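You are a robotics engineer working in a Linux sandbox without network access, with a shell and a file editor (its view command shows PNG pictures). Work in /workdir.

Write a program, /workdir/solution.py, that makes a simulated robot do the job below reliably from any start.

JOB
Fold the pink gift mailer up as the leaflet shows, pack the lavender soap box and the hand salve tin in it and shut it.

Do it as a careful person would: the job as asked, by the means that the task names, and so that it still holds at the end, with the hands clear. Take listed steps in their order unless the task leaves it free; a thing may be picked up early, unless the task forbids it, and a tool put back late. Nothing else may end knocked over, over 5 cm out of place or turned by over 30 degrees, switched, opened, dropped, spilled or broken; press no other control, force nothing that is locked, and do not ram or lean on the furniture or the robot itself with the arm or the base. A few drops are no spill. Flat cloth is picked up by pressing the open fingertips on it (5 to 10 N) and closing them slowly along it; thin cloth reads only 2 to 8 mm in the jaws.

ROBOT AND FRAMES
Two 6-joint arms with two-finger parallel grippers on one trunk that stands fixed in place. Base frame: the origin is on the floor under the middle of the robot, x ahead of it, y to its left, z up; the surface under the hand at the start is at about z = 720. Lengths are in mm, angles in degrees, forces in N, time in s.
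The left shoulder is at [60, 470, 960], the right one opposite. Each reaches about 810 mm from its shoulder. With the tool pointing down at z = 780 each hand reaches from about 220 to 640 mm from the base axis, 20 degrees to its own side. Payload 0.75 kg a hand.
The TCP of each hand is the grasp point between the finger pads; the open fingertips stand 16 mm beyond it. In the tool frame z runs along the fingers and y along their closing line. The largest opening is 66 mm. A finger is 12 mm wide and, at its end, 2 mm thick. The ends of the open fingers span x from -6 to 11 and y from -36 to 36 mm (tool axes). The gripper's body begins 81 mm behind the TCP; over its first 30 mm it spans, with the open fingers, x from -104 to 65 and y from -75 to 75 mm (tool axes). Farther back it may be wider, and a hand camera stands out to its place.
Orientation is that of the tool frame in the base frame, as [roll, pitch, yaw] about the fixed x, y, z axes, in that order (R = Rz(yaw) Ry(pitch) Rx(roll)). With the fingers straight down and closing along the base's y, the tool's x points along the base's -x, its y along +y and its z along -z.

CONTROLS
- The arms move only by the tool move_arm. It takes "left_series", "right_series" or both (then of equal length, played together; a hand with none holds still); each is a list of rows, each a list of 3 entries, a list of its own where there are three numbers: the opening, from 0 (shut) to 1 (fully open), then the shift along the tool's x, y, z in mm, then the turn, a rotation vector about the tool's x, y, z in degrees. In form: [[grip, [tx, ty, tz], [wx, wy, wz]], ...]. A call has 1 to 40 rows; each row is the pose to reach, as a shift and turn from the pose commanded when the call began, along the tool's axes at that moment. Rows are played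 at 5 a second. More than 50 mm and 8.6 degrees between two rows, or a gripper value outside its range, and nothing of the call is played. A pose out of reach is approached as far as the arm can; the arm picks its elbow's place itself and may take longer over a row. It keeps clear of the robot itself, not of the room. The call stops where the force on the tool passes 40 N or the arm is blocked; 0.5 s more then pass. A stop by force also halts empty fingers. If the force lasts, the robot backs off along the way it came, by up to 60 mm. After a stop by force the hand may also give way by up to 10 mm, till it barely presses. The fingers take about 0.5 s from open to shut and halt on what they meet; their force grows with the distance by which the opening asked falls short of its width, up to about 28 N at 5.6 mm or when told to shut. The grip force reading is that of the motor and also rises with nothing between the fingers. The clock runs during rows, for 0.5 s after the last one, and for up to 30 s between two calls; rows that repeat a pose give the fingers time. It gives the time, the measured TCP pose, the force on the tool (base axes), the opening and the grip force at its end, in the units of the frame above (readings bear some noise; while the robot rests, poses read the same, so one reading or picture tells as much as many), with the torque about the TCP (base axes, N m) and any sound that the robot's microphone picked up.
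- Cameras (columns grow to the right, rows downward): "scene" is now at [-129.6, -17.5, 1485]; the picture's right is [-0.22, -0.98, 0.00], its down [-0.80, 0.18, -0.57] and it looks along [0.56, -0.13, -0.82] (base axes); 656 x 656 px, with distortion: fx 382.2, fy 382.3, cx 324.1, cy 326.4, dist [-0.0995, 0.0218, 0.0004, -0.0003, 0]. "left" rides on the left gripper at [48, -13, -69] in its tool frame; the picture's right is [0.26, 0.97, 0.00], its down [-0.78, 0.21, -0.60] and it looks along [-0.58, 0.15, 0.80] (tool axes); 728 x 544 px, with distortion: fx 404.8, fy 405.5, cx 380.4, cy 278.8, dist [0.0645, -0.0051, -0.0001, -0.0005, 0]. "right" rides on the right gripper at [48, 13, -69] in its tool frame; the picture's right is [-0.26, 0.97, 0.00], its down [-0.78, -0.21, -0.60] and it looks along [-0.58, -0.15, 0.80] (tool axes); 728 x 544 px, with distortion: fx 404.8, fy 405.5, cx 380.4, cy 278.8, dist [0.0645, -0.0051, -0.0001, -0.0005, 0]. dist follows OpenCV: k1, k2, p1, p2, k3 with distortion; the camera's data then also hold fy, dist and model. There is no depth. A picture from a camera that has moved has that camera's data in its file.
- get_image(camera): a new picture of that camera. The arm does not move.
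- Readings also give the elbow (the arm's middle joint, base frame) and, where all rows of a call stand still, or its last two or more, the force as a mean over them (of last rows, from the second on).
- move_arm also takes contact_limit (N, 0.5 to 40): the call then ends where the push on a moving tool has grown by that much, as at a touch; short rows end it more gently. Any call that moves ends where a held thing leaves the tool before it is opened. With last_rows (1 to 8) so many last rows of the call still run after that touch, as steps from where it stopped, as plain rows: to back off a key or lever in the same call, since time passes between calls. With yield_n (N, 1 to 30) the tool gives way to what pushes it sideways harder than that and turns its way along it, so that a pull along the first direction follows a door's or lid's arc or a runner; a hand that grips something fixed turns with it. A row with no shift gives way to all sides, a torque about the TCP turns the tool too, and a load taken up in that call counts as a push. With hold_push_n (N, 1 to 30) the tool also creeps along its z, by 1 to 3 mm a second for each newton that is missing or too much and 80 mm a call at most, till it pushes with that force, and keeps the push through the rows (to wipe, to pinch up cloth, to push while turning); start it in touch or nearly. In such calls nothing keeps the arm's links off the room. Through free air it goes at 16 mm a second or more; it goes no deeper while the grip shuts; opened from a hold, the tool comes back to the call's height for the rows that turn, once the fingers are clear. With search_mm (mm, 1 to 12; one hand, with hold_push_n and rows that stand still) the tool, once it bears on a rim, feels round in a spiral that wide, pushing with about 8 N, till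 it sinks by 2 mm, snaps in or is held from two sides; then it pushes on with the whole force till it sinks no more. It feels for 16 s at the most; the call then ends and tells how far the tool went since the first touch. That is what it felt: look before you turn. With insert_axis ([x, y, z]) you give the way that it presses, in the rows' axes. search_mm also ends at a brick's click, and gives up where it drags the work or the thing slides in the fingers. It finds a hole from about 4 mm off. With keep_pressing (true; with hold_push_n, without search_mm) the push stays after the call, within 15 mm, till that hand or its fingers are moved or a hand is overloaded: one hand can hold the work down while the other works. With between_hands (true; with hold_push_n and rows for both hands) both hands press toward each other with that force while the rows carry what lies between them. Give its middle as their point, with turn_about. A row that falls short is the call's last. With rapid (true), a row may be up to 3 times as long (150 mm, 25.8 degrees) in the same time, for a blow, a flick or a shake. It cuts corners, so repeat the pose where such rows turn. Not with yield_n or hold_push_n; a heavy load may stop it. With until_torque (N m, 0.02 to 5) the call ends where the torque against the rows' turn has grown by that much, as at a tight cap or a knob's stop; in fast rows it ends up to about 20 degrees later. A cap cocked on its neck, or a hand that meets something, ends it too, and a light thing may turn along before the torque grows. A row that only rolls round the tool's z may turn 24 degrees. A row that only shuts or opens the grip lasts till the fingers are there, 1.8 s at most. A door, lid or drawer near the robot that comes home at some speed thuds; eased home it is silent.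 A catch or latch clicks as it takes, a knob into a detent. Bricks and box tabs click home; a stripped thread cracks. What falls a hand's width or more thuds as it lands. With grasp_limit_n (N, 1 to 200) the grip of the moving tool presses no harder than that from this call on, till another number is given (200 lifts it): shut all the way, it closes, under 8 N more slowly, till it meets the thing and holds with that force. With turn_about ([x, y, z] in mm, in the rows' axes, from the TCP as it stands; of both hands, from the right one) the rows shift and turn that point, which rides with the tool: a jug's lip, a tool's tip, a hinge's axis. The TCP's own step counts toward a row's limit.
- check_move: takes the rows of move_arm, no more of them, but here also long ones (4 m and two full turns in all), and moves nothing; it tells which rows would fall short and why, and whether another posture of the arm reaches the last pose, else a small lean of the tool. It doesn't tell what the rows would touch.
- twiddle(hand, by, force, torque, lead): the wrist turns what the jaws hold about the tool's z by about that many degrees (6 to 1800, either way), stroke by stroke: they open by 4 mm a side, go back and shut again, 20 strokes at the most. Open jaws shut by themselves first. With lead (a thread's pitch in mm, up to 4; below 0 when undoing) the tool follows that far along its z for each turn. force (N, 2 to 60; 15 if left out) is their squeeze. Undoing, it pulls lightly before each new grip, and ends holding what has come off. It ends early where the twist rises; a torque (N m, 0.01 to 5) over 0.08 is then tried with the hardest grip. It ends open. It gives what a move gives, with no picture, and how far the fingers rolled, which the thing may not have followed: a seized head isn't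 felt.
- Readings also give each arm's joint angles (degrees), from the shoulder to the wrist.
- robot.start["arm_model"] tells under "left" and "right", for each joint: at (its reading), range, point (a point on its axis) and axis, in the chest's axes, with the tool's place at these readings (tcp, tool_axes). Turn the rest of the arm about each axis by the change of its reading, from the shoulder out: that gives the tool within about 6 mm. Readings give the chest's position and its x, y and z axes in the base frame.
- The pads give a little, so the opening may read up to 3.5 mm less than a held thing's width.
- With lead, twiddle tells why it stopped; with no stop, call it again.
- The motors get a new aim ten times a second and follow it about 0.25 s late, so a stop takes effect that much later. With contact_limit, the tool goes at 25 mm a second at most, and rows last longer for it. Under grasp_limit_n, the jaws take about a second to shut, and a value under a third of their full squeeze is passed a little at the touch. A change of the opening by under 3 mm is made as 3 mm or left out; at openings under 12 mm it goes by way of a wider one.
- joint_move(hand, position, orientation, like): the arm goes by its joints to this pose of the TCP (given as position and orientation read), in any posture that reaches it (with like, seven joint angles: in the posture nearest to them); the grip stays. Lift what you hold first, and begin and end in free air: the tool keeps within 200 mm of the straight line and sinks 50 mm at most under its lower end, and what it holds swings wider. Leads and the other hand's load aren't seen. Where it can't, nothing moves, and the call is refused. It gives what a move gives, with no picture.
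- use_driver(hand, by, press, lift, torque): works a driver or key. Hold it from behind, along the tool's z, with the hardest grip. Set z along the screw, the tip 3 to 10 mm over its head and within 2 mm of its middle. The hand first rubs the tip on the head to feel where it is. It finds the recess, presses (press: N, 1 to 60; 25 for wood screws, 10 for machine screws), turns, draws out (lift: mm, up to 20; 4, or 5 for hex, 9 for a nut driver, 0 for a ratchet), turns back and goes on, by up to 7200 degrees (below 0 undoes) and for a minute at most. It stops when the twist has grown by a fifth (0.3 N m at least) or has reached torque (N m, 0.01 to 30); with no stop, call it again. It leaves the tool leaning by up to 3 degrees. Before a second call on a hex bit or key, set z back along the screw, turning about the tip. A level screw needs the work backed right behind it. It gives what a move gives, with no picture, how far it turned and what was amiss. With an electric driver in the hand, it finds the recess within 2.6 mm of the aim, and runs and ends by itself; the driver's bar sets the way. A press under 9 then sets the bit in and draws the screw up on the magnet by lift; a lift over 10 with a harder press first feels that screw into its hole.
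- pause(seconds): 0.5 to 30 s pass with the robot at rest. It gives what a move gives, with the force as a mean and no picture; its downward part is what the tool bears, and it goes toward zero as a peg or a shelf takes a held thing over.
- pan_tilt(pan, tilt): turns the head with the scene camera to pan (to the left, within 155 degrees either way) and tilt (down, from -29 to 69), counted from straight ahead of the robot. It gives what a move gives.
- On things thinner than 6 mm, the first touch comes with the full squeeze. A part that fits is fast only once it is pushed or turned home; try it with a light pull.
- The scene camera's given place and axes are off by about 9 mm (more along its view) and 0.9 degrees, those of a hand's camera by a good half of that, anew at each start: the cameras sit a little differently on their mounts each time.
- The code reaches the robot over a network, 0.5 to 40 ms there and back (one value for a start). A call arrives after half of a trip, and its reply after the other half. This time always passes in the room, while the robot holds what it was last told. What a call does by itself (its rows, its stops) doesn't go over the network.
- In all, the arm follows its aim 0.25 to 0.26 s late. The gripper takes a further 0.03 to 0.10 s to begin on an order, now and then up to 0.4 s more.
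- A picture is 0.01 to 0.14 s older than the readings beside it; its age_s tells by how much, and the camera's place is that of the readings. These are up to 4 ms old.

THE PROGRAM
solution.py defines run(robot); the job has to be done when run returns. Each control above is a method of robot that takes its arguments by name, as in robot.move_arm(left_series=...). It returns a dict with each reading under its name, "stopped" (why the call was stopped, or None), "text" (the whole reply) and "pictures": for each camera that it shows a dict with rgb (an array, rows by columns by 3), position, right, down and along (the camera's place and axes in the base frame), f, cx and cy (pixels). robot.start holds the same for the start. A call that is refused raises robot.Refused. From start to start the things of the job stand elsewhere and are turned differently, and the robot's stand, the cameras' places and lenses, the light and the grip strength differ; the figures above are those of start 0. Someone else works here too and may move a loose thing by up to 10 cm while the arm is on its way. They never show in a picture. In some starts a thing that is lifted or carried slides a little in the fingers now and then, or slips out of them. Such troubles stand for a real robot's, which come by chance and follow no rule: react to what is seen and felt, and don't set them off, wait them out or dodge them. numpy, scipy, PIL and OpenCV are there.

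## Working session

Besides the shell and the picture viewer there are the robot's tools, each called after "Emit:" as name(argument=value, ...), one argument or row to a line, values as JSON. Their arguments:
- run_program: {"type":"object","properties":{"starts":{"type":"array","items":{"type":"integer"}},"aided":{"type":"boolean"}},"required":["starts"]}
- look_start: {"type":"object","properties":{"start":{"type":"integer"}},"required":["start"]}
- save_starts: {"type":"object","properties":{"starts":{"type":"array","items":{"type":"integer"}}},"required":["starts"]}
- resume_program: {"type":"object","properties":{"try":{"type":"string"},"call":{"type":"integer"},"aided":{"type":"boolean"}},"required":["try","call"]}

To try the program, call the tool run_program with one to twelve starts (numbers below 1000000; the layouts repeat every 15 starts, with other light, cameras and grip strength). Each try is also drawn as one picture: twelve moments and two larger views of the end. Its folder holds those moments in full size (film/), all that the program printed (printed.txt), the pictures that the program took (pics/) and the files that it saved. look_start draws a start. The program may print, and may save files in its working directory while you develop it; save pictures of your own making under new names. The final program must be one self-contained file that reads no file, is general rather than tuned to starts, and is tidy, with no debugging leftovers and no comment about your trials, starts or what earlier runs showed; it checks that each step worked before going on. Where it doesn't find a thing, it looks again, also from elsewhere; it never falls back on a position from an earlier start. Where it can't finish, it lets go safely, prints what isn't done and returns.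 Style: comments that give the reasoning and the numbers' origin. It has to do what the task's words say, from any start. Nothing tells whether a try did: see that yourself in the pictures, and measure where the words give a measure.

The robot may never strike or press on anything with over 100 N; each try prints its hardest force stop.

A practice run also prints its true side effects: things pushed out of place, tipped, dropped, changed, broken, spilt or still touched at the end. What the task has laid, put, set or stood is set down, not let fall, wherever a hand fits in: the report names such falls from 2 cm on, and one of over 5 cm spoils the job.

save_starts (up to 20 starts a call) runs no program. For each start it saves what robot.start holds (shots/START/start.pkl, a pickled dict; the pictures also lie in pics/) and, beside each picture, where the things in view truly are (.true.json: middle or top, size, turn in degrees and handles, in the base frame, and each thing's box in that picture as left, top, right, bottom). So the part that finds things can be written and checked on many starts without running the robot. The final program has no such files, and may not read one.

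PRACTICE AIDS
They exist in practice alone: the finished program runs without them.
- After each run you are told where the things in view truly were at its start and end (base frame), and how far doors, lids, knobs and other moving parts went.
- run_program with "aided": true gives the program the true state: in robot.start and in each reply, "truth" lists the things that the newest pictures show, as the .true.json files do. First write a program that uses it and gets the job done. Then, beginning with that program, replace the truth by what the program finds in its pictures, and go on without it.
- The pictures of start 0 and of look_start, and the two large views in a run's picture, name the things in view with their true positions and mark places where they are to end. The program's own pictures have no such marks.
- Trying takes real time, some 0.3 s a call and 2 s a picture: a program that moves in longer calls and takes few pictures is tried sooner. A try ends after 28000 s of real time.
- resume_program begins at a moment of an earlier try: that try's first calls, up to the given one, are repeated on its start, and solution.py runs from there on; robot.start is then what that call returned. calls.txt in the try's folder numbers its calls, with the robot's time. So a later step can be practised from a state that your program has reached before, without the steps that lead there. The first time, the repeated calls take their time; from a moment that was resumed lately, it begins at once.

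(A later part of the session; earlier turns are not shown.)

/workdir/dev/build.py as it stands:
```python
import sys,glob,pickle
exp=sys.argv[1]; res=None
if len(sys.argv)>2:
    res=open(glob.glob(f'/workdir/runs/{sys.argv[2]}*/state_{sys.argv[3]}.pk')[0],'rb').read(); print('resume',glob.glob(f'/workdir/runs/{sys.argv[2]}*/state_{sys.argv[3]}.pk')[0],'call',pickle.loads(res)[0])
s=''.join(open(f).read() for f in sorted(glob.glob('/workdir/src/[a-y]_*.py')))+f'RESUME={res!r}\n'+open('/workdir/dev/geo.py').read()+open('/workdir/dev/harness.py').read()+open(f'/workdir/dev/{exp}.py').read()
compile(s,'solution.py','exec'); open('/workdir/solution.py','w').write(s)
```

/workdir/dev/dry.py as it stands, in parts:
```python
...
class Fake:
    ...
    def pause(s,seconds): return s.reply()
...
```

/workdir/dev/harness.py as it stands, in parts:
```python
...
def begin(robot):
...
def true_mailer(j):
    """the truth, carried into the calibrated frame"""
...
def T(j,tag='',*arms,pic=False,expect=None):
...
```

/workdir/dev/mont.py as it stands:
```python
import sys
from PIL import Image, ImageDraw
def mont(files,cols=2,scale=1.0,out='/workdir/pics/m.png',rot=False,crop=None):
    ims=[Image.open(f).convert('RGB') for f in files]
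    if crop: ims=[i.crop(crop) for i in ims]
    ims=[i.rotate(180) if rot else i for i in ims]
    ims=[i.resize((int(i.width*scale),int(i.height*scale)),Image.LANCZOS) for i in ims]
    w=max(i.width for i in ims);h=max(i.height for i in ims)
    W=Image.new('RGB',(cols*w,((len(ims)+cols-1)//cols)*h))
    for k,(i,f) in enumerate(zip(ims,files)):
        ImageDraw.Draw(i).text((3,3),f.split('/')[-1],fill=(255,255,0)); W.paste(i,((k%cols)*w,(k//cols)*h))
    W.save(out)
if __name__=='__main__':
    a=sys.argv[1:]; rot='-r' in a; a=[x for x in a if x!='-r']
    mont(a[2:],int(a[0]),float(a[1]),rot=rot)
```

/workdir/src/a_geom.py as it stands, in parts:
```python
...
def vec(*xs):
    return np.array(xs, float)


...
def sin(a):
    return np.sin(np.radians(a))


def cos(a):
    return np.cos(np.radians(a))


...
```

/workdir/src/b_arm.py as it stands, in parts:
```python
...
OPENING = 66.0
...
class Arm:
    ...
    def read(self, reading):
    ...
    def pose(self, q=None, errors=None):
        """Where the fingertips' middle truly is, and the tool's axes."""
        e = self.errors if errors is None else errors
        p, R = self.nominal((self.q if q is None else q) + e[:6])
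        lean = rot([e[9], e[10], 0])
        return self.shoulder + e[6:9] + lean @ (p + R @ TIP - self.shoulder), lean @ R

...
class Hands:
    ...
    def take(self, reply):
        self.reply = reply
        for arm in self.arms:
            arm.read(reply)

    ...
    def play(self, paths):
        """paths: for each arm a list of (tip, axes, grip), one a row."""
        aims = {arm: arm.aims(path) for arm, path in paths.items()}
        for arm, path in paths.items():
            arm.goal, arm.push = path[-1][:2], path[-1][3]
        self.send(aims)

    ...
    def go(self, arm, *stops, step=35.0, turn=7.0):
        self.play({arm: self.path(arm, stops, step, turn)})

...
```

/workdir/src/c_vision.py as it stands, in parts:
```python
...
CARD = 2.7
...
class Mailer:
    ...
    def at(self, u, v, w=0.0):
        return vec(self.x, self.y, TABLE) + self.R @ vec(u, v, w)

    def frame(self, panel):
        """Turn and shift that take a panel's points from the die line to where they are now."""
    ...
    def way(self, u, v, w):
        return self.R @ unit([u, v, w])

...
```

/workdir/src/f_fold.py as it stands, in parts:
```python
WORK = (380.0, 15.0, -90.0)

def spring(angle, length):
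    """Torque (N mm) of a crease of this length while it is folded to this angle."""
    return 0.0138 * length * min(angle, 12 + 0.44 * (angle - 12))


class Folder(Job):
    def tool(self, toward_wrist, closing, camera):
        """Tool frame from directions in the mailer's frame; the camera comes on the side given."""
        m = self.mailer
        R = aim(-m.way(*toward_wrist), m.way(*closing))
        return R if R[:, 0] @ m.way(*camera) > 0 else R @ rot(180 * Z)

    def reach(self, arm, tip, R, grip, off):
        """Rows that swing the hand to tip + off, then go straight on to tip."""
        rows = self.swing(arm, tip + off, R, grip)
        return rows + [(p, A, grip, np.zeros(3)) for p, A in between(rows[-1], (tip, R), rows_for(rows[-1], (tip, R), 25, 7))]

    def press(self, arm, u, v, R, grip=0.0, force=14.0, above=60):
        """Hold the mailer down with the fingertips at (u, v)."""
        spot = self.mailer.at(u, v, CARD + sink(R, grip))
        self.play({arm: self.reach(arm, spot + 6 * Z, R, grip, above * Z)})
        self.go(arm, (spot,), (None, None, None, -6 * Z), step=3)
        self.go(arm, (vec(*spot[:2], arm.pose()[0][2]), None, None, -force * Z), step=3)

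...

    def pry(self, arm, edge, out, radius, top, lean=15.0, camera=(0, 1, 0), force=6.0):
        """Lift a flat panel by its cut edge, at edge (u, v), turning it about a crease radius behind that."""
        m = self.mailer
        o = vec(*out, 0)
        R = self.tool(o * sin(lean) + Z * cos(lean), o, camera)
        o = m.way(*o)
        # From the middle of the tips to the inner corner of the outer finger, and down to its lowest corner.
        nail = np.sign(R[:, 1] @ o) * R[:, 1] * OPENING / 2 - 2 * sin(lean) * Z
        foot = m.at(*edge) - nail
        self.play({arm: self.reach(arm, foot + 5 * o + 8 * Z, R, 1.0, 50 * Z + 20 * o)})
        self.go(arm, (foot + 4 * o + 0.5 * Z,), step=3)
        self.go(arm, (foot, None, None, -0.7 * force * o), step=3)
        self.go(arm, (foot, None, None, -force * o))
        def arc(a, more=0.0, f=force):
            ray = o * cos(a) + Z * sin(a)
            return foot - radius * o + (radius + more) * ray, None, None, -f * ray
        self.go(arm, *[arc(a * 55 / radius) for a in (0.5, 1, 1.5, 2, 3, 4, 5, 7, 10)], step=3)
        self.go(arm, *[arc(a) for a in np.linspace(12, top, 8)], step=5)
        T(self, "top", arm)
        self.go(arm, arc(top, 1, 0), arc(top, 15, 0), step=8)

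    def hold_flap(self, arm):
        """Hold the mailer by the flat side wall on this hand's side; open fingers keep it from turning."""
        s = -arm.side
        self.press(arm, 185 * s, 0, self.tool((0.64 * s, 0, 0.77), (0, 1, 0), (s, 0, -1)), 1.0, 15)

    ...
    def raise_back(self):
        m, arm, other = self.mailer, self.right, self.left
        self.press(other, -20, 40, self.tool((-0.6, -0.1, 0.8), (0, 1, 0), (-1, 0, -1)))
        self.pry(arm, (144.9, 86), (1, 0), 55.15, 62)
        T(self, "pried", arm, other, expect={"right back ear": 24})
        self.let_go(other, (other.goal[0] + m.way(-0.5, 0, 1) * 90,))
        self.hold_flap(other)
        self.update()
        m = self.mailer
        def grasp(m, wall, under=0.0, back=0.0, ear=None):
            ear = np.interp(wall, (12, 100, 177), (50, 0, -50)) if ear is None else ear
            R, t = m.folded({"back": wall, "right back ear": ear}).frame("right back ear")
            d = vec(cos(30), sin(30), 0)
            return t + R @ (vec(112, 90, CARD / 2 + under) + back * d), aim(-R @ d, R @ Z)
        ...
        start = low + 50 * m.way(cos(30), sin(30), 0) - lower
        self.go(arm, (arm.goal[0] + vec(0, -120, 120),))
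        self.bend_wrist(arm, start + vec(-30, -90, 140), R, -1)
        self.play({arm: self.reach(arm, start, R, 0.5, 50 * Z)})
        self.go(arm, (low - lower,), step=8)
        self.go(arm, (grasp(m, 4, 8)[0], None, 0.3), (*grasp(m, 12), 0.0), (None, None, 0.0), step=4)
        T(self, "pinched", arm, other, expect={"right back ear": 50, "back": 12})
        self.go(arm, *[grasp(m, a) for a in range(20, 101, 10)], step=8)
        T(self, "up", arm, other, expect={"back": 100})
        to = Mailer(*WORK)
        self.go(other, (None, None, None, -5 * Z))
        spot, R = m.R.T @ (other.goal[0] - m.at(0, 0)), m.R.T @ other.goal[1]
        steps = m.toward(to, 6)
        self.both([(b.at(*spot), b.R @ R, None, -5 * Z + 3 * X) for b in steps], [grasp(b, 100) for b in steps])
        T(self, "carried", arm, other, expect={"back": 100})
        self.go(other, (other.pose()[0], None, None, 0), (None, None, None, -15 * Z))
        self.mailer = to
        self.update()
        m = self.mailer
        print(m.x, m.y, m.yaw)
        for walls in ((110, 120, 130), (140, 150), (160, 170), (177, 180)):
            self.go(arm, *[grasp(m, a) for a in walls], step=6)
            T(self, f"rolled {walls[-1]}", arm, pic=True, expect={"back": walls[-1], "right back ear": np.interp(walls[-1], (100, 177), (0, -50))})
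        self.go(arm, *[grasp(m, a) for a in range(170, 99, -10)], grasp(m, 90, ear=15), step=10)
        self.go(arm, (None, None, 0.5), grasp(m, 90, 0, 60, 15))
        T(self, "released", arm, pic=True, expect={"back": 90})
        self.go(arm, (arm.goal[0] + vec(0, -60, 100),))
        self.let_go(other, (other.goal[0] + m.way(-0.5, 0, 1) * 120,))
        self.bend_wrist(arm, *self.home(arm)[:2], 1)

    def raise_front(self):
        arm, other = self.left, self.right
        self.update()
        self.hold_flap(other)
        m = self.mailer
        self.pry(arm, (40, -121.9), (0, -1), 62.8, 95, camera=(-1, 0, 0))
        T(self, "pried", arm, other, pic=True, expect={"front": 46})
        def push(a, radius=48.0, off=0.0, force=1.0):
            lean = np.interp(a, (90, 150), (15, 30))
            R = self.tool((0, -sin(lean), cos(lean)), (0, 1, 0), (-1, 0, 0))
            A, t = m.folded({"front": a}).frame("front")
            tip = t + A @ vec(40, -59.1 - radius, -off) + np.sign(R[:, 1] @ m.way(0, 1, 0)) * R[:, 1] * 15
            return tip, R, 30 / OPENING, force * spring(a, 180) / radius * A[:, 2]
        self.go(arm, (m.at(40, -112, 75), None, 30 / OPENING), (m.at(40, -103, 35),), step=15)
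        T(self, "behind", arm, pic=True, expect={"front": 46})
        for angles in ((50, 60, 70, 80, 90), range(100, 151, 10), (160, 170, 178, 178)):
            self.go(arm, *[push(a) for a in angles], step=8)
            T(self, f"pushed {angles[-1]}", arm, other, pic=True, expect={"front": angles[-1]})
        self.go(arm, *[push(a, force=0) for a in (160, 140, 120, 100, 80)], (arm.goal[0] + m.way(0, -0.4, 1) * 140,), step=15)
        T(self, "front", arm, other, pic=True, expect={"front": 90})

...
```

Emit:
resume_program(
  try="runs/024_start5",
  call=67,
  aided=true,
)

```text
start 5: the program ran to its end; ended at 111 s after 3 calls; force stops 0; side effects: gift mailer right back ear is still touched; gift mailer left inner is still touched; picture: runs/025_start5/film.png
truly, at the start (base frame, mm): pink gift mailer middle [302.0, -43.0, 721.0], turned -125.0 degrees; lavender soap box middle [311.0, -372.0, 733.0], turned -88.0 degrees; pink gift mailer inside top [306.0, -45.0, 723.0], turned -125.0 degrees; hand salve tin middle [404.0, -375.0, 732.0], turned -92.0 degrees; pink gift mailer left outer wall middle [374.0, 59.0, 721.0], turned to -0.0 degrees (shut 90.0, open 0.0); pink gift mailer back wall middle [376.0, -95.0, 721.0], turned to -0.0 degrees (shut 90.0, open 0.0); pink gift mailer left back ear middle [442.0, 1.0, 721.0], turned to 0.0 degrees (shut 90.0, open 0.0); pink gift mailer left wall top middle [394.0, 88.0, 721.0], turned to 0.0 degrees (shut 90.0, open 0.0); pink gift mailer front wall middle [229.0, 9.0, 721.0], turned to 0.0 degrees (shut 90.0, open 0.0); pink gift mailer left front ear middle [296.0, 103.0, 721.0], turned to -0.0 degrees (shut 90.0, open 0.0); pink gift mailer left inner wall middle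 [414.0, 116.0, 721.0], turned to 0.0 degrees (shut 90.0, open 0.0); pink gift mailer left lid wing middle [510.0, -61.0, 721.0], turned to 0.0 degrees (shut 90.0, open 0.0); pink gift mailer lid middle [449.0, -146.0, 721.0], turned to -0.0 degrees (shut 90.0, open 0.0); pink gift mailer right outer wall middle [230.0, -145.0, 721.0], turned to -0.0 degrees (shut 90.0, open 0.0); pink gift mailer right back ear middle [308.0, -189.0, 721.0], turned to 0.0 degrees (shut 90.0, open 0.0); outer shower door middle [168.0, -645.0, 944.0], slid to 0.0 (shut 0.0, open 580.0)
truly, at the end (base frame, mm): pink gift mailer middle [371.0, 9.0, 724.0], turned -90.0 degrees; lavender soap box middle [311.0, -372.0, 733.0], turned -88.0 degrees; pink gift mailer inside top [375.0, 9.0, 725.0], turned -90.0 degrees; hand salve tin middle [404.0, -375.0, 732.0], turned -92.0 degrees; pink gift mailer right back ear middle [411.0, -101.0, 751.0], turned to -45.0 degrees (shut 90.0, open 0.0); pink gift mailer left inner wall middle [372.0, 203.0, 721.0], turned to 2.2 degrees (shut 90.0, open 0.0); pink gift mailer left wall top middle [372.0, 168.0, 722.0], turned to 1.3 degrees (shut 90.0, open 0.0); pink gift mailer right outer wall middle [370.0, -116.0, 722.0], turned to 1.3 degrees (shut 90.0, open 0.0); pink gift mailer right wall top middle [370.0, -151.0, 722.0], turned to 0.1 degrees (shut 90.0, open 0.0); pink gift mailer left outer wall middle [372.0, 134.0, 724.0], turned to -4.7 degrees (shut 90.0, open 0.0); pink gift mailer right lid wing middle [321.0, -97.0, 776.0], turned to 0.0 degrees (shut 90.0, open 0.0); pink gift mailer right inner wall middle [369.0, -185.0, 722.0], turned to -0.0 degrees (shut 90.0, open 0.0); pink gift mailer left back ear middle [412.0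, 118.0, 755.0], turned to -40.4 degrees (shut 90.0, open 0.0); pink gift mailer back wall middle [402.0, 8.0, 738.0], turned to 153.1 degrees (shut 90.0, open 0.0); pink gift mailer left lid wing middle [323.0, 113.0, 781.0], turned to 0.0 degrees (shut 90.0, open 0.0); pink gift mailer right front ear middle [281.0, -107.0, 722.0], turned to 1.2 degrees (shut 90.0, open 0.0)
truly, parts that move: pink gift mailer left outer wall turns from 90 (shut) to 0 (open) degrees: -0 at the start, -4.7 to 1.6 on the way, -4.7 at the end; pink gift mailer back wall turns from 90 (shut) to 0 (open) degrees: -0 at the start, -0 to 153.1 on the way, 153.1 at the end; pink gift mailer left back ear turns from 90 (shut) to 0 (open) degrees: 0 at the start, -40.4 to 0.5 on the way, -40.4 at the end; pink gift mailer left wall top turns from 90 (shut) to 0 (open) degrees: 0 at the start, -0.3 to 1.4 on the way, 1.3 at the end; pink gift mailer front wall turns from 90 (shut) to 0 (open) degrees: 0 at the start, 0 to 0 on the way, 0 at the end; pink gift mailer left front ear turns from 90 (shut) to 0 (open) degrees: -0 at the start, -0 to 1.4 on the way, 1.2 at the end; pink gift mailer left inner wall turns from 90 (shut) to 0 (open) degrees: 0 at the start, 0 to 2.3 on the way, 2.2 at the end; pink gift mailer left lid wing turns from 90 (shut) to 0 (open) degrees: 0 at the start, 0 to 0 on the way, 0 at the end
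{'right back ear': ([411.0, -101.0, 751.0], -44.9), 'left inner wall': ([372.0, 203.0, 721.0], 2.2), 'left wall top': ([372.0, 168.0, 722.0], 1.2), 'right outer wall': ([370.0, -116.0, 722.0], 1.3), 'right wall top': ([370.0, -151.0, 722.0], 0.1), 'left outer wall': ([372.0, 134.0, 724.0], -4.7), 'right lid wing': ([321.0, -97.0, 776.0], 0.0), 'right inner wall': ([369.0, -185.0, 722.0], -0.0), 'left back ear': ([412.0, 118.0, 755.0], -40.3), 'back wall': ([402.0, 8.0, 738.0], 153.1), 'left lid wing': ([323.0, 113.0, 781.0], 0.0), 'right front ear': ([281.0, -107.0, 722.0], 1.2)}
```

```bash
cd /workdir && ls runs/025_start5 && python3 dev/mont.py 2 0.9 runs/025_start5/p*_left.png runs/025_start5/p*_right.png runs/025_start5/p*_scene.png
```

```text
calls.txt
film
film.png
p039_scene.pkl
p039_scene.png
p040_left.pkl
p040_left.png
p041_right.pkl
p041_right.png
pics
printed.txt
solution.py
```

View /workdir/pics/m.png

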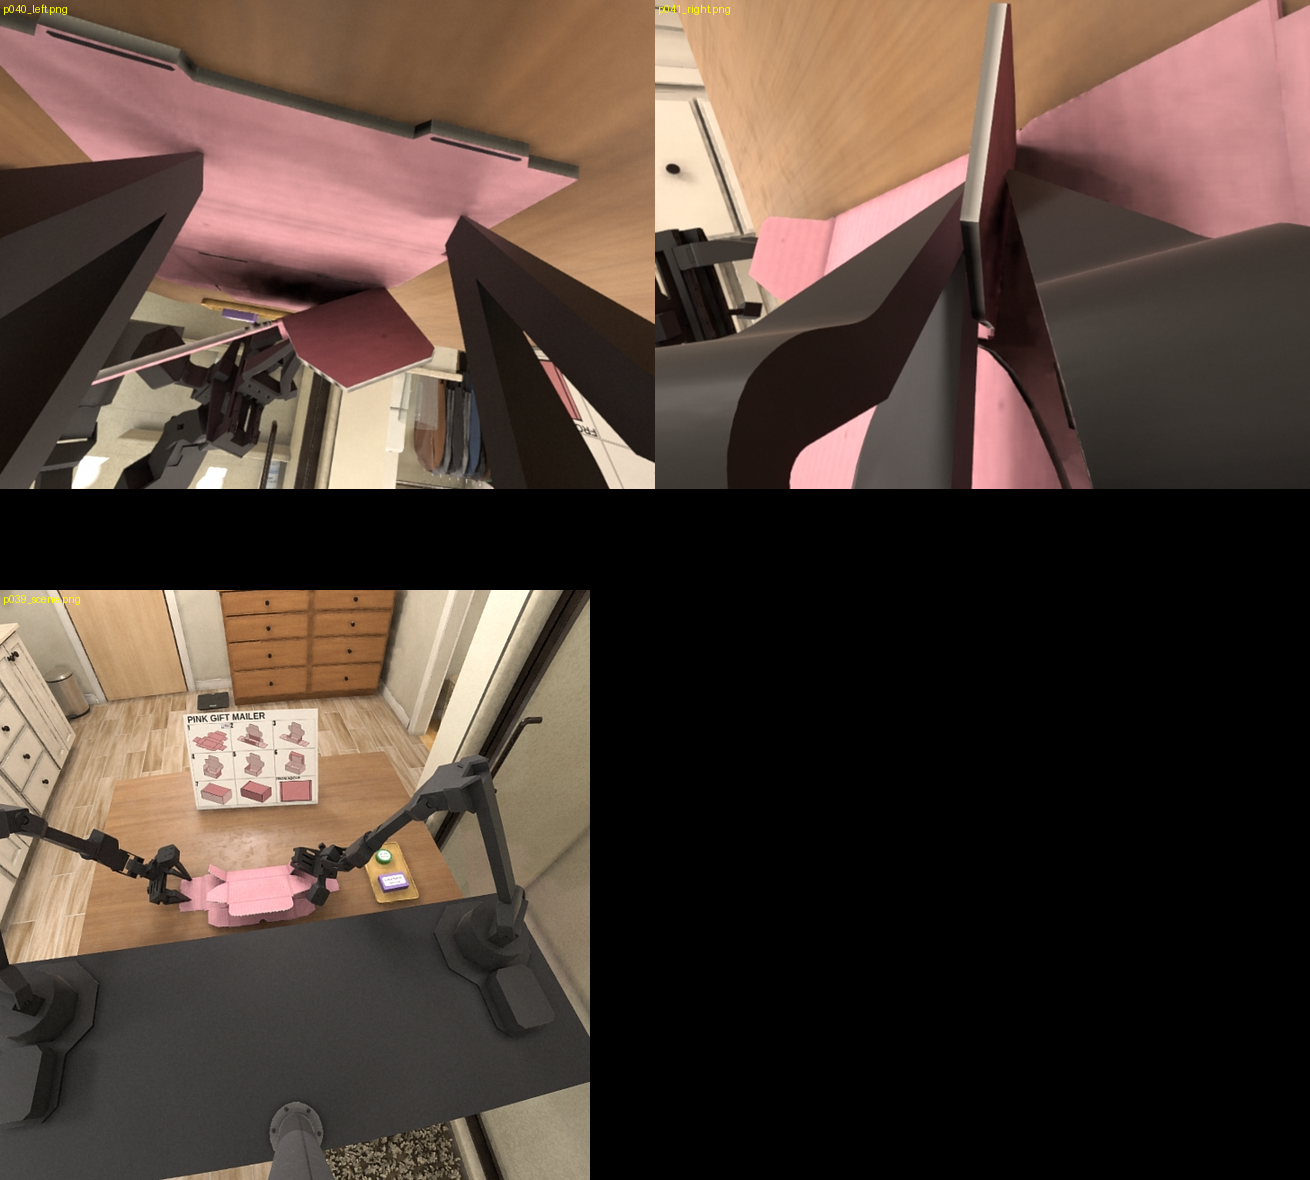

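```bash
cd /workdir && python3 - <<'E'
s=open('src/f_fold.py').read()
s=s.replace('(380.0, 15.0','(392.0, 15.0').replace('50 * Z + 20 * o)','60 * Z)').replace('foot + 5 * o + 8 * Z','foot + 4.5 * o + 8 * Z')
s=s.replace('62.8, 95, camera=(-1, 0, 0))','62.8, 95, 12, camera=(-1, 0, 0))').replace('(90, 150), (15, 30)','(90, 150), (12, 25)')
s=s.replace('''        self.go(arm, *[push(a, force=0) for a in (160, 140, 120, 100, 80)], (arm.goal[0] + m.way(0, -0.4, 1) * 140,), step=15)
''','''        for f in (8, 14, 20):
            self.go(arm, (None, None, None, -f * Z), (), ())
            T(self, f"pressed {f}", arm)
        self.go(arm, *[push(a, force=0) for a in (160, 140, 120, 100, 80)], (m.at(40, -90, 140),), step=15)
''')
s=s.replace('for walls in ((110, 120, 130), (140, 150), (160, 170), (177, 180)):','for walls in ((110, 120, 130, 140, 150),):').replace('range(170, 99, -10)], grasp(m, 90, ear=15)','range(140, 99, -10)], grasp(m, 76, ear=15)').replace('grasp(m, 90, 0, 60, 15))','grasp(m, 76, 0, 60, 15))')
s=s.replace('m.at(40, -112, 75)','m.at(40, -106, 75)').replace('m.at(40, -103, 35)','m.at(40, -101, 35)')
open('src/f_fold.py','w').write(s)
E
python3 dev/build.py e9 021 sq; python3 dev/dry.py | grep -E 'DRY|OTHER|ok|FAIL'
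```

```text
resume /workdir/runs/021_start5/state_sq.pk call 38
[80] top: | l q [ 63 54 52 -15 68 -25] d405/OTHER d405:18
[83] pushed 90: | l q [ 65 53 59 -16 64 -22] f-/front:0 d405/OTHER d405:19 | r q [ 27 38 115 78 35 -135] f+/right inner:0 f-/right inner:0 d405/OTHER d405:18
[84] pushed 150: | l q [ 66 56 60 -31 56 -13] f-/front:0 d405/OTHER d405:19 | r q [ 27 38 115 78 35 -135] f+/right inner:0 f-/right inner:0 d405/OTHER d405:15
[85] pushed 178: | l q [ 65 59 58 -31 55 -12] f-/front:-1 | r q [ 27 38 115 78 35 -135] f+/right inner:0 f-/right inner:0 d405/OTHER d405:15Traceback (most recent call last):
  File "/workdir/dev/dry.py", line 46, in <module>
    try: g['run'](f)
         ~~~~~~~~^^^
  File "/workdir/solution.py", line 908, in run
    j.raise_back(); mark(j,'back'); j.raise_front(); mark(j,'front')
                                    ~~~~~~~~~~~~~^^
  File "/workdir/solution.py", line 774, in raise_front
    self.go(arm, (None, None, None, -f * Z), (), ())
    ~~~~~~~^^^^^^^^^^^^^^^^^^^^^^^^^^^^^^^^^^^^^^^^^
  File "/workdir/solution.py", line 277, in go
    self.play({arm: self.path(arm, stops, step, turn)})
                    ~~~~~~~~~^^^^^^^^^^^^^^^^^^^^^^^^
  File "/workdir/solution.py", line 265, in path
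    tip, R, g, f = (tuple(stop) + (None,) * 3)[:4]
    ^^^^^^^^^^^^
ValueError: not enough values to unpack (expected 4, got 3)
```

Emit:
resume_program(
  try="runs/021_start5",
  call=38,
  aided=true,
)

```text
start 5: the program crashed; ended at 157 s after 47 calls; force stops 0; side effects: gift mailer right inner is still touched; picture: runs/026_start5/film.png
truly, at the start (base frame, mm): pink gift mailer middle [302.0, -43.0, 721.0], turned -125.0 degrees; lavender soap box middle [311.0, -372.0, 733.0], turned -88.0 degrees; pink gift mailer inside top [306.0, -45.0, 723.0], turned -125.0 degrees; hand salve tin middle [404.0, -375.0, 732.0], turned -92.0 degrees; pink gift mailer left outer wall middle [374.0, 59.0, 721.0], turned to -0.0 degrees (shut 90.0, open 0.0); pink gift mailer back wall middle [376.0, -95.0, 721.0], turned to -0.0 degrees (shut 90.0, open 0.0); pink gift mailer left back ear middle [442.0, 1.0, 721.0], turned to 0.0 degrees (shut 90.0, open 0.0); pink gift mailer left wall top middle [394.0, 88.0, 721.0], turned to 0.0 degrees (shut 90.0, open 0.0); pink gift mailer front wall middle [229.0, 9.0, 721.0], turned to 0.0 degrees (shut 90.0, open 0.0); pink gift mailer left front ear middle [296.0, 103.0, 721.0], turned to -0.0 degrees (shut 90.0, open 0.0); pink gift mailer left inner wall middle [414.0, 116.0, 721.0], turned to 0.0 degrees (shut 90.0, open 0.0); pink gift mailer left lid wing middle [510.0, -61.0, 721.0], turned to 0.0 degrees (shut 90.0, open 0.0); pink gift mailer lid middle [449.0, -146.0, 721.0], turned to -0.0 degrees (shut 90.0, open 0.0); pink gift mailer right outer wall middle [230.0, -145.0, 721.0], turned to -0.0 degrees (shut 90.0, open 0.0); pink gift mailer right back ear middle [308.0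, -189.0, 721.0], turned to 0.0 degrees (shut 90.0, open 0.0); outer shower door middle [168.0, -645.0, 944.0], slid to 0.0 (shut 0.0, open 580.0)
truly, at the end (base frame, mm): pink gift mailer middle [362.0, 22.0, 722.0], turned -97.0 degrees; lavender soap box middle [311.0, -372.0, 733.0], turned -88.0 degrees; pink gift mailer inside top [366.0, 22.0, 723.0], turned -97.0 degrees; hand salve tin middle [404.0, -375.0, 732.0], turned -92.0 degrees; pink gift mailer right inner wall middle [339.0, -171.0, 721.0], turned to 0.1 degrees (shut 90.0, open 0.0); pink gift mailer right wall top middle [343.0, -137.0, 721.0], turned to -0.1 degrees (shut 90.0, open 0.0); pink gift mailer right outer wall middle [348.0, -102.0, 722.0], turned to -0.0 degrees (shut 90.0, open 0.0); pink gift mailer front wall middle [273.0, 33.0, 722.0], turned to 0.0 degrees (shut 90.0, open 0.0); pink gift mailer back wall middle [452.0, 12.0, 722.0], turned to -0.0 degrees (shut 90.0, open 0.0); pink gift mailer right front ear middle [260.0, -83.0, 722.0], turned to 0.0 degrees (shut 90.0, open 0.0); pink gift mailer right back ear middle [437.0, -104.0, 723.0], turned to 4.1 degrees (shut 90.0, open 0.0); pink gift mailer left outer wall middle [377.0, 146.0, 722.0], turned to 0.0 degrees (shut 90.0, open 0.0); pink gift mailer left front ear middle [287.0, 148.0, 722.0], turned to 0.0 degrees (shut 90.0, open 0.0); pink gift mailer left back ear middle [464.0, 127.0, 722.0], turned to 0.0 degrees (shut 90.0, open 0.0); pink gift mailer lid middle [540.0, 1.0, 722.0], turned to 0.0 degrees (shut 90.0, open 0.0); pink gift mailer left wall top middle [381.0, 181.0, 722.0], turned to -0.1 degrees (shut 90.0, open 0.0)
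truly, parts that move: pink gift mailer left outer wall turns from 90 (shut) to 0 (open) degrees: -0 at the start, -0 to 0.1 on the way, 0 at the end; pink gift mailer back wall turns from 90 (shut) to 0 (open) degrees: -0 at the start, -0 to -0 on the way, -0 at the end; pink gift mailer left back ear turns from 90 (shut) to 0 (open) degrees: 0 at the start, 0 to 0 on the way, 0 at the end; pink gift mailer left wall top turns from 90 (shut) to 0 (open) degrees: 0 at the start, -0.3 to 0.1 on the way, -0.1 at the end; pink gift mailer front wall turns from 90 (shut) to 0 (open) degrees: 0 at the start, 0 to 0 on the way, 0 at the end; pink gift mailer left front ear turns from 90 (shut) to 0 (open) degrees: -0 at the start, -0 to -0 on the way, 0 at the end; pink gift mailer left inner wall turns from 90 (shut) to 0 (open) degrees: 0 at the start, 0 to 0.3 on the way, 0.1 at the end; pink gift mailer left lid wing turns from 90 (shut) to 0 (open) degrees: 0 at the start, 0 to 0 on the way, 0 at the end
t inner:1
[60] up: rbe=4 | off [-5.2 3.3] 0.6 | r miss [-1 0 1] F [-1 0 1] w 0 | l miss [-5 2 -0] F [-4 -5 22] w 66 f+/left inner:0 f-/left inner:1
[62] carried: rbe=4 | off [-10. 59.4] -2.1 | r miss [-0 -2 -1] F [ 1 -3 2] w 0 | l miss [-2 2 0] F [-0 -6 8] w 66 f+/left inner:1 f-/left inner:0
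361.59208549037425 20.408501649018806 -97.1046118349866
[65] rolled 150: rbe=4 | off [0. 0.] 0.0 | r miss [-1 -1 0] F [-1 3 -3] w 0
[67] released: rbe=4 | off [ 0.1 -0.1] -0.0 | r miss [-0 2 0] F [-1 2 -3] w 33
MARK back call 70 t 124.0
   MSG 75 left hand out of reach, approached as far as the arm can: row 17 (row 17: the arm would meet the robot's body; short by 12.0 mm and 0.0 degrees)
   MSG 76 left hand out of reach, approached as far as the arm can: row 2 (row 2: the arm would meet the robot's body; short by 4.0 mm and 0.0 degrees)
[80] top: rbe=4 | off [-0.4 0.3] 0.0 | l miss [ -6 -11 26] F [-6 -3 0] w 66
[81] pried: rbe=4 | off [-0.4 0.3] 0.0 | l miss [-0 -2 39] F [ 3 1 -1] w 66 | r miss [-0 -2 -0] F [ 1 -2 17] w 66 f+/right inner:-0 f-/right inner:0
[82] behind: rbe=4 | off [-0.4 0.3] 0.0 | l miss [-4 -5 35] F [-2 -0 1] w 30
[83] pushed 90: rbe=4 | off [-0.4 0.3] 0.0 | l miss [-10 8 37] F [-4 -3 1] w 30 | r miss [-0 -2 -0] F [ 1 -3 17] w 66 f+/right inner:-0 f-/right inner:0
[84] pushed 150: rbe=4 | off [-0.4 0.3] 0.0 | l miss [-12 4 32] F [1 1 1] w 30 | r miss [-0 -2 -0] F [ 1 -3 18] w 66 f+/right inner:-0 f-/right inner:0
[85] pushed 178: rbe=4 | off [-0.4 0.3] 0.0 | l miss [-11 -4 28] F [-4 -2 1] w 30 | r miss [-0 -2 -0] F [ 2 -1 18] w 66 f+/right inner:-0 f-/right inner:0 d405/OTHER d405:18
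Traceback (most recent call last):
  File "solution.py", line 908, in run
    j.raise_back(); mark(j,'back'); j.raise_front(); mark(j,'front')
                                    ~~~~~~~~~~~~~^^
  File "solution.py", line 774, in raise_front
    self.go(arm, (None, None, None, -f * Z), (), ())
    ~~~~~~~^^^^^^^^^^^^^^^^^^^^^^^^^^^^^^^^^^^^^^^^^
  File "solution.py", line 277, in go
    self.play({arm: self.path(arm, stops, step, turn)})
                    ~~~~~~~~~^^^^^^^^^^^^^^^^^^^^^^^^
  File "solution.py", line 265, in path
    tip, R, g, f = (tuple(stop) + (None,) * 3)[:4]
    ^^^^^^^^^^^^
ValueError: not enough values to unpack (expected 4, got 3)
```

```bash
cd /workdir && head -5 runs/026_start5/printed.txt; head -4 runs/024_start5/printed.txt; grep "right back ear turns" -o runs/026_start5/*.txt | head; grep -n "" runs/026_start5/calls.txt | sed -n 38,50p
```

```text
[48] top: rbe=4 | off [-1.1 0.9] 0.6 | r miss [-2 -7 -4] F [ 3 -2 1] w 66
[49] pried: rbe=4 | off [-1.1 0.9] 0.6 | r miss [ 2 -0 -0] F [-2 2 -1] w 66 | l miss [-1 0 -0] F [-2 -1 14] w 0 f+/floor:1 f-/floor:0
[59] pinched: rbe=4 | off [-5.2 3.3] 0.6 | r miss [1 1 1] F [-2 2 -3] w 0 | l miss [-5 2 -0] F [-4 -5 22] w 66 f+/left inner:0 f-/left inner:1
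[60] up: rbe=4 | off [-5.2 3.3] 0.6 | r miss [-1 0 1] F [-1 0 1] w 0 | l miss [-5 2 -0] F [-4 -5 22] w 66 f+/left inner:0 f-/left inner:1
[62] carried: rbe=4 | off [-10. 59.4] -2.1 | r miss [-0 -2 -1] F [ 1 -3 2] w 0 | l miss [-2 2 0] F [-0 -6 8] w 66 f+/left inner:1 f-/left inner:0
[47] top: rbe=56 | off [-1.1 0.5] 0.4 | r miss [ 2 0 -3] F [ 5 -0 3] w 66 f+/right back ear:-2
[48] pried: rbe=24 | off [-1.1 0.5] 0.4 | r miss [ 3 1 -1] F [-3 2 -1] w 66 | l miss [-1 -0 -0] F [-2 -0 13] w 0 f+/floor:1 f-/floor:1
[58] pinched: B=4 rbe=44 lO=2 | off [-0.1 0.5] -0.2 tilt 4 z 730.0 | r miss [-5 3 5] F [-8 4 -3] w 3 f-/right back ear:-3 | l miss [-3 1 -0] F [-0 -4 21] w 66 f+/left inner:-2 f-/left inner:-3
[59] up: B=99 | off [ 1.2 -2.6] -1.2 tilt 2 z 724.0 | r miss [-6 -3 4] F [-4 1 1] w 2 f+/right back ear:-1 f-/right back ear:1 | l miss [-2 2 0] F [ 1 -1 19] w 66 f+/left inner:-1 f-/left inner:-2
38:38 54.6 s get_image
39:39 58.7 s move_arm
40:40 59.8 s move_arm
41:41 60.5 s move_arm
42:42 69.0 s move_arm
43:43 70.3 s move_arm
44:44 71.4 s move_arm
45:45 72.3 s move_arm
46:46 73.0 s move_arm
47:47 75.4 s move_arm
48:48 78.9 s move_arm
49:49 80.0 s move_arm
50:50 81.8 s move_arm
```

```bash
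cd /workdir && sed -i 's/(tuple(stop) + (None,) \* 3)/(tuple(stop) + (None,) * 4)/' src/b_arm.py && cat > dev/e11.py <<'E'
def run(robot):
    j=begin(robot); self=j; m, arm, other = j.mailer, j.right, j.left
    j.press(other, -20, 40, j.tool((-0.6, -0.1, 0.8), (0, 1, 0), (-1, 0, -1)),force=18)
    edge,out,radius=(144.9,86),(1,0),55.15
    for lean,force,z0,rows in ((15,6,.5,1),(15,6,-.5,1),(15,10,0,1),(15,3,0,1),(5,6,0,1),(28,6,0,1),(15,6,0,0),(15,10,0,0)):
        o = vec(*out, 0); R = self.tool(o * sin(lean) + Z * cos(lean), o, (0,1,0)); o = m.way(*o)
        nail = np.sign(R[:, 1] @ o) * R[:, 1] * OPENING / 2
        foot = m.at(*edge) - nail + 2 * sin(lean) * Z
        s=f'lean {lean} F {force} z {z0} slow {rows}:'
        def st(tag):
            M=true_mailer(j); A,t=M.frame('right back ear'); tip,B=arm.pose()
            c=[A.T@(tip+np.sign(B[:,1]@o)*B[:,1]*OPENING/2+k*6*B[:,0]-t) for k in(1,-1)]
            return f" {tag} a{M.folds['right back ear']:.1f} r{(c[0][0]+c[1][0])/2-144.9:.1f} h{c[0][2]:.1f}/{c[1][2]:.1f} F{arm.force@o:.0f},{arm.force[2]:.0f}|"
        self.play({arm: self.reach(arm, foot + 4.5 * o + 8 * Z, R, 1.0, 10 * Z)})
        self.go(arm, (foot + 4 * o + z0 * Z,), step=3); s+=st('land')
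        self.go(arm, (foot+(z0-.5)*Z, None, None, -0.7 * force * o), step=3)
        self.go(arm, (None, None, None, -force * o)); s+=st('in')
        def arc(a, more=0.0, f=force):
            ray = o * cos(a) + Z * sin(a)
            return foot - radius * o + (radius + more) * ray, None, None, -f * ray
        self.go(arm, *[arc(a) for a in ((0.5, 1, 1.5, 2, 3, 4, 5, 7, 10,12) if rows else (4,8,12))], step=5); s+=st('up')
        j.take(j.robot.pause(seconds=3)); s+=st('3s')
        self.go(arm, arc(12,1,0), arc(12,8,0)); print(s)
E
python3 dev/build.py e11 021 sq
```

```text
resume /workdir/runs/021_start5/state_sq.pk call 38
```

Emit:
resume_program(
  try="runs/021_start5",
  call=38,
  aided=true,
)

```text
start 5: the program crashed; ended at 119 s after 38 calls; force stops 0; side effects: gift mailer is still touched; picture: runs/027_start5/film.png
truly, at the start (base frame, mm): pink gift mailer middle [302.0, -43.0, 721.0], turned -125.0 degrees; lavender soap box middle [311.0, -372.0, 733.0], turned -88.0 degrees; pink gift mailer inside top [306.0, -45.0, 723.0], turned -125.0 degrees; hand salve tin middle [404.0, -375.0, 732.0], turned -92.0 degrees; pink gift mailer left outer wall middle [374.0, 59.0, 721.0], turned to -0.0 degrees (shut 90.0, open 0.0); pink gift mailer back wall middle [376.0, -95.0, 721.0], turned to -0.0 degrees (shut 90.0, open 0.0); pink gift mailer left back ear middle [442.0, 1.0, 721.0], turned to 0.0 degrees (shut 90.0, open 0.0); pink gift mailer left wall top middle [394.0, 88.0, 721.0], turned to 0.0 degrees (shut 90.0, open 0.0); pink gift mailer front wall middle [229.0, 9.0, 721.0], turned to 0.0 degrees (shut 90.0, open 0.0); pink gift mailer left front ear middle [296.0, 103.0, 721.0], turned to -0.0 degrees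 (shut 90.0, open 0.0); pink gift mailer left inner wall middle [414.0, 116.0, 721.0], turned to 0.0 degrees (shut 90.0, open 0.0); pink gift mailer left lid wing middle [510.0, -61.0, 721.0], turned to 0.0 degrees (shut 90.0, open 0.0); pink gift mailer lid middle [449.0, -146.0, 721.0], turned to -0.0 degrees (shut 90.0, open 0.0); pink gift mailer right outer wall middle [230.0, -145.0, 721.0], turned to -0.0 degrees (shut 90.0, open 0.0); pink gift mailer right back ear middle [308.0, -189.0, 721.0], turned to 0.0 degrees (shut 90.0, open 0.0); outer shower door middle [168.0, -645.0, 944.0], slid to 0.0 (shut 0.0, open 580.0)
truly, at the end (base frame, mm): pink gift mailer middle [304.0, 20.0, 721.0], turned -93.0 degrees; lavender soap box middle [311.0, -372.0, 733.0], turned -88.0 degrees; pink gift mailer inside top [308.0, 19.0, 723.0], turned -93.0 degrees; hand salve tin middle [404.0, -375.0, 732.0], turned -92.0 degrees; pink gift mailer right back ear middle [386.0, -102.0, 723.0], turned to 3.5 degrees (shut 90.0, open 0.0); pink gift mailer back wall middle [394.0, 14.0, 721.0], turned to 0.0 degrees (shut 90.0, open 0.0); pink gift mailer right outer wall middle [296.0, -105.0, 722.0], turned to 0.0 degrees (shut 90.0, open 0.0); pink gift mailer right wall top middle [294.0, -140.0, 722.0], turned to 0.1 degrees (shut 90.0, open 0.0); pink gift mailer left back ear middle [400.0, 130.0, 722.0], turned to 0.0 degrees (shut 90.0, open 0.0); pink gift mailer right inner wall middle [292.0, -174.0, 722.0], turned to -0.0 degrees (shut 90.0, open 0.0); pink gift mailer left outer wall middle [311.0, 144.0, 722.0], turned to 0.1 degrees (shut 90.0, open 0.0); pink gift mailer right lid wing middle [477.0, -97.0, 722.0], turned to 0.0 degrees (shut 90.0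, open 0.0); pink gift mailer front wall middle [214.0, 25.0, 722.0], turned to 0.0 degrees (shut 90.0, open 0.0); pink gift mailer left wall top middle [313.0, 179.0, 722.0], turned to 0.1 degrees (shut 90.0, open 0.0); pink gift mailer lid middle [483.0, 9.0, 721.0], turned to 0.0 degrees (shut 90.0, open 0.0); pink gift mailer left front ear middle [222.0, 141.0, 722.0], turned to 0.0 degrees (shut 90.0, open 0.0)
truly, parts that move: pink gift mailer left outer wall turns from 90 (shut) to 0 (open) degrees: -0 at the start, -0 to 0.1 on the way, 0.1 at the end; pink gift mailer back wall turns from 90 (shut) to 0 (open) degrees: -0 at the start, -0 to -0 on the way, 0 at the end; pink gift mailer left back ear turns from 90 (shut) to 0 (open) degrees: 0 at the start, 0 to 0 on the way, 0 at the end; pink gift mailer left wall top turns from 90 (shut) to 0 (open) degrees: 0 at the start, 0 to 0.1 on the way, 0.1 at the end; pink gift mailer front wall turns from 90 (shut) to 0 (open) degrees: 0 at the start, 0 to 0 on the way, 0 at the end; pink gift mailer left front ear turns from 90 (shut) to 0 (open) degrees: -0 at the start, -0 to -0 on the way, 0 at the end; pink gift mailer left inner wall turns from 90 (shut) to 0 (open) degrees: 0 at the start, 0 to 0 on the way, -0 at the end; pink gift mailer left lid wing turns from 90 (shut) to 0 (open) degrees: 0 at the start, 0 to 0 on the way, 0 at the end
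lean 15 F 6 z 0.5 slow 1: land a0.0 r3.6 h0.5/0.5 F2,2| in a-0.0 r-1.2 h1.0/1.0 F13,5| up a11.3 r-0.8 h1.1/1.1 F9,-2| 3s a12.4 r-1.0 h1.4/1.4 F8,-1|
lean 15 F 6 z -0.5 slow 1: land a0.0 r4.9 h0.5/0.5 F4,5| in a-0.0 r-0.5 h0.6/0.6 F13,5| up a11.0 r-0.8 h0.7/0.7 F8,-2| 3s a11.9 r-0.5 h0.9/0.9 F9,-1|
lean 15 F 10 z 0 slow 1: land a0.0 r7.5 h0.3/0.3 F4,3| in a-0.0 r-1.2 h0.8/0.7 F17,5| up a15.5 r-0.9 h0.8/0.7 F10,-0| 3s a17.1 r-0.9 h0.9/0.8 F11,0|
lean 15 F 3 z 0 slow 1: land a2.9 r11.0 h-2.8/-2.8 F3,1| in a2.9 r-0.3 h-0.6/-0.7 F1,2| up a4.0 r-1.6 h12.3/12.2 F-0,-3| 3s a4.0 r-2.3 h13.5/13.4 F1,-2|
lean 5 F 6 z 0 slow 1: land a4.0 r10.9 h-4.4/-4.4 F2,1| in a2.6 r-1.0 h-2.3/-2.3 F8,2| up a15.3 r-1.5 h-2.2/-2.2 F5,-2| 3s a16.4 r-1.9 h-2.2/-2.2 F5,-2|
Traceback (most recent call last):
  File "solution.py", line 919, in run
    self.play({arm: self.reach(arm, foot + 4.5 * o + 8 * Z, R, 1.0, 10 * Z)})
                    ~~~~~~~~~~^^^^^^^^^^^^^^^^^^^^^^^^^^^^^^^^^^^^^^^^^^^^^
  File "solution.py", line 635, in reach
    rows = self.swing(arm, tip + off, R, grip)
  File "solution.py", line 288, in swing
    raise Failed(f"the {arm.name} hand cannot reach {np.round(tip)}")
<run_path>.Failed: the right hand cannot reach [ 375. -114.  754.]
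```

```bash
cd /workdir && python3 - <<'E'
s=open('src/f_fold.py').read()
a=s.index('    def pry('); b=s.index('    def hold_flap(')
s=s[:a]+'''    def nail(self, out, lean, camera, opening=OPENING):
        """Tool frame that leans out over an edge, and the way from the outer finger's inner corner to the tips' middle."""
        o = vec(*out, 0)
        R = self.tool(o * sin(lean) + Z * cos(lean), o, camera)
        return R, -np.sign(R[:, 1] @ self.mailer.way(*o)) * R[:, 1] * opening / 2

    def pry(self, arm, edge, out, radius, camera, lean=15.0, opening=OPENING, force=6.0):
        """Start a flat panel's crease: a fingertip pushed against the cut edge lifts it by friction."""
        m = self.mailer
        R, nail = self.nail(out, lean, camera, opening)
        o = m.way(*out, 0)
        foot = m.at(*edge, 2 * sin(lean)) + nail
        self.play({arm: self.reach(arm, foot + 4.5 * o + 8 * Z, R, opening / OPENING, 60 * Z)})
        self.go(arm, (foot + 4 * o,), (foot + 4 * o - 0.7 * Z,), step=3)
        landed = arm.pose()[0]
        foot[2] = landed[2]
        self.go(arm, (foot - 0.7 * Z, None, None, -0.7 * force * o), (None, None, None, -force * o), (), step=3)
        at = arm.pose()[0]
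        def arc(a, more=0.0, f=force):
            ray = o * cos(a) + Z * sin(a)
            return foot - radius * o + (radius + more) * ray, None, None, -f * ray
        self.go(arm, *[arc(a * 55 / radius) for a in (0.5, 1, 2, 3, 5, 8, 12, 16, 20, 25, 30)], step=8)
        T(self, f"pry land {landed[2] - m.at(*edge, 2 * sin(lean))[2] - nail[2]:.1f} in {(at - foot) @ o:.1f} {at[2] - foot[2]:.1f}", arm)
        self.go(arm, arc(30, 1, 0), arc(30, 10, 0), (foot + 4 * o + 15 * Z,), step=10)

    def turn(self, arm, edge, out, radius, camera, top, lean=15.0, opening=OPENING, length=58.0):
        """Fold a started panel over with the flat inside of a finger."""
        m = self.mailer
        o = m.way(*out, 0)
        hinge = m.at(*edge, CARD / 2) - radius * o
        def at(a, radial=0.0):
            tilt = np.interp(a, (90, 150), (lean, 25))
            gap = np.interp(a, (60, 100), (opening, min(opening, 32)))
            R, nail = self.nail(out, tilt, camera, gap)
            ray, normal = o * cos(a) + Z * sin(a), Z * cos(a) - o * sin(a)
            depth = np.interp(a, (9, 30, 60), (7.5, 9, 15))
            along = o * sin(tilt) + Z * cos(tilt) if a < 90 - tilt else ray
            tip = hinge + radius * ray - CARD / 2 * normal - depth * along + nail
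            return tip, R, gap / OPENING, spring(a, length) / (radius - depth) * normal - radial * ray
        foot = m.at(*edge, 1.5) + self.nail(out, lean, camera, opening)[1]
        self.go(arm, (foot + 4 * o,), (foot - 2 * o, None, None, -3 * o), (), step=5)
        self.go(arm, *[at(a, np.interp(a, (25, 50), (3, 0))) for a in (12, 15, 20, 25, *np.arange(32, top, 8), top)], step=10)
        return at

'''+s[b:]
s=s.replace('''        self.pry(arm, (144.9, 86), (1, 0), 55.15, 62)
''','''        self.pry(arm, (144.9, 86), (1, 0), 55.15, (0, 1, 0))
        T(self, "started", expect={"right back ear": 10})
        self.turn(arm, (144.9, 86), (1, 0), 55.15, (0, 1, 0), 58)
        T(self, "turned", arm, expect={"right back ear": 58})
        self.go(arm, (arm.goal[0] + m.way(1, 0, 0) * 30, None, None, 0), step=15)
''')
a=s.index('        self.pry(arm, (40'); b=s.index('        for f in (8')
s=s[:a]+'''        self.pry(arm, (40, -121.9), (0, -1), 62.8, (-1, 0, 0), 12)
        T(self, "started", expect={"front": 10})
        push = self.turn(arm, (40, -121.9), (0, -1), 62.8, (-1, 0, 0), 150, 12, length=180)
        T(self, "turned", arm, other, expect={"front": 150})
        self.go(arm, push(160), push(170), push(178))
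'''+s[b:]
s=s.replace('[push(a, force=0) for a in (160, 140, 120, 100, 80)]','[(*push(a)[:3], 0) for a in (160, 140, 120, 100, 80, 70)]').replace('m.at(40, -90, 140)','m.at(40, -70, 140)').replace('force=14.0','force=17.0')
s=s.replace('''        T(self, "up", arm, other, expect={"back": 100})
''','').replace('''        T(self, "pried", arm, other, expect={"right back ear": 24})
''','')
open('src/f_fold.py','w').write(s)
E
python3 dev/build.py e9 021 sq; python3 dev/dry.py | grep -E 'DRY|OTHER|ok|FAIL'
```

```text
resume /workdir/runs/021_start5/state_sq.pk call 38
[82] turned: | l q [ 66 56 60 -31 57 -13] f-/front:0 d405/OTHER d405:19 | r q [ 27 38 115 78 35 -135] f+/right inner:0 f-/right inner:0 d405/OTHER d405:15
dry ok, time 97
```

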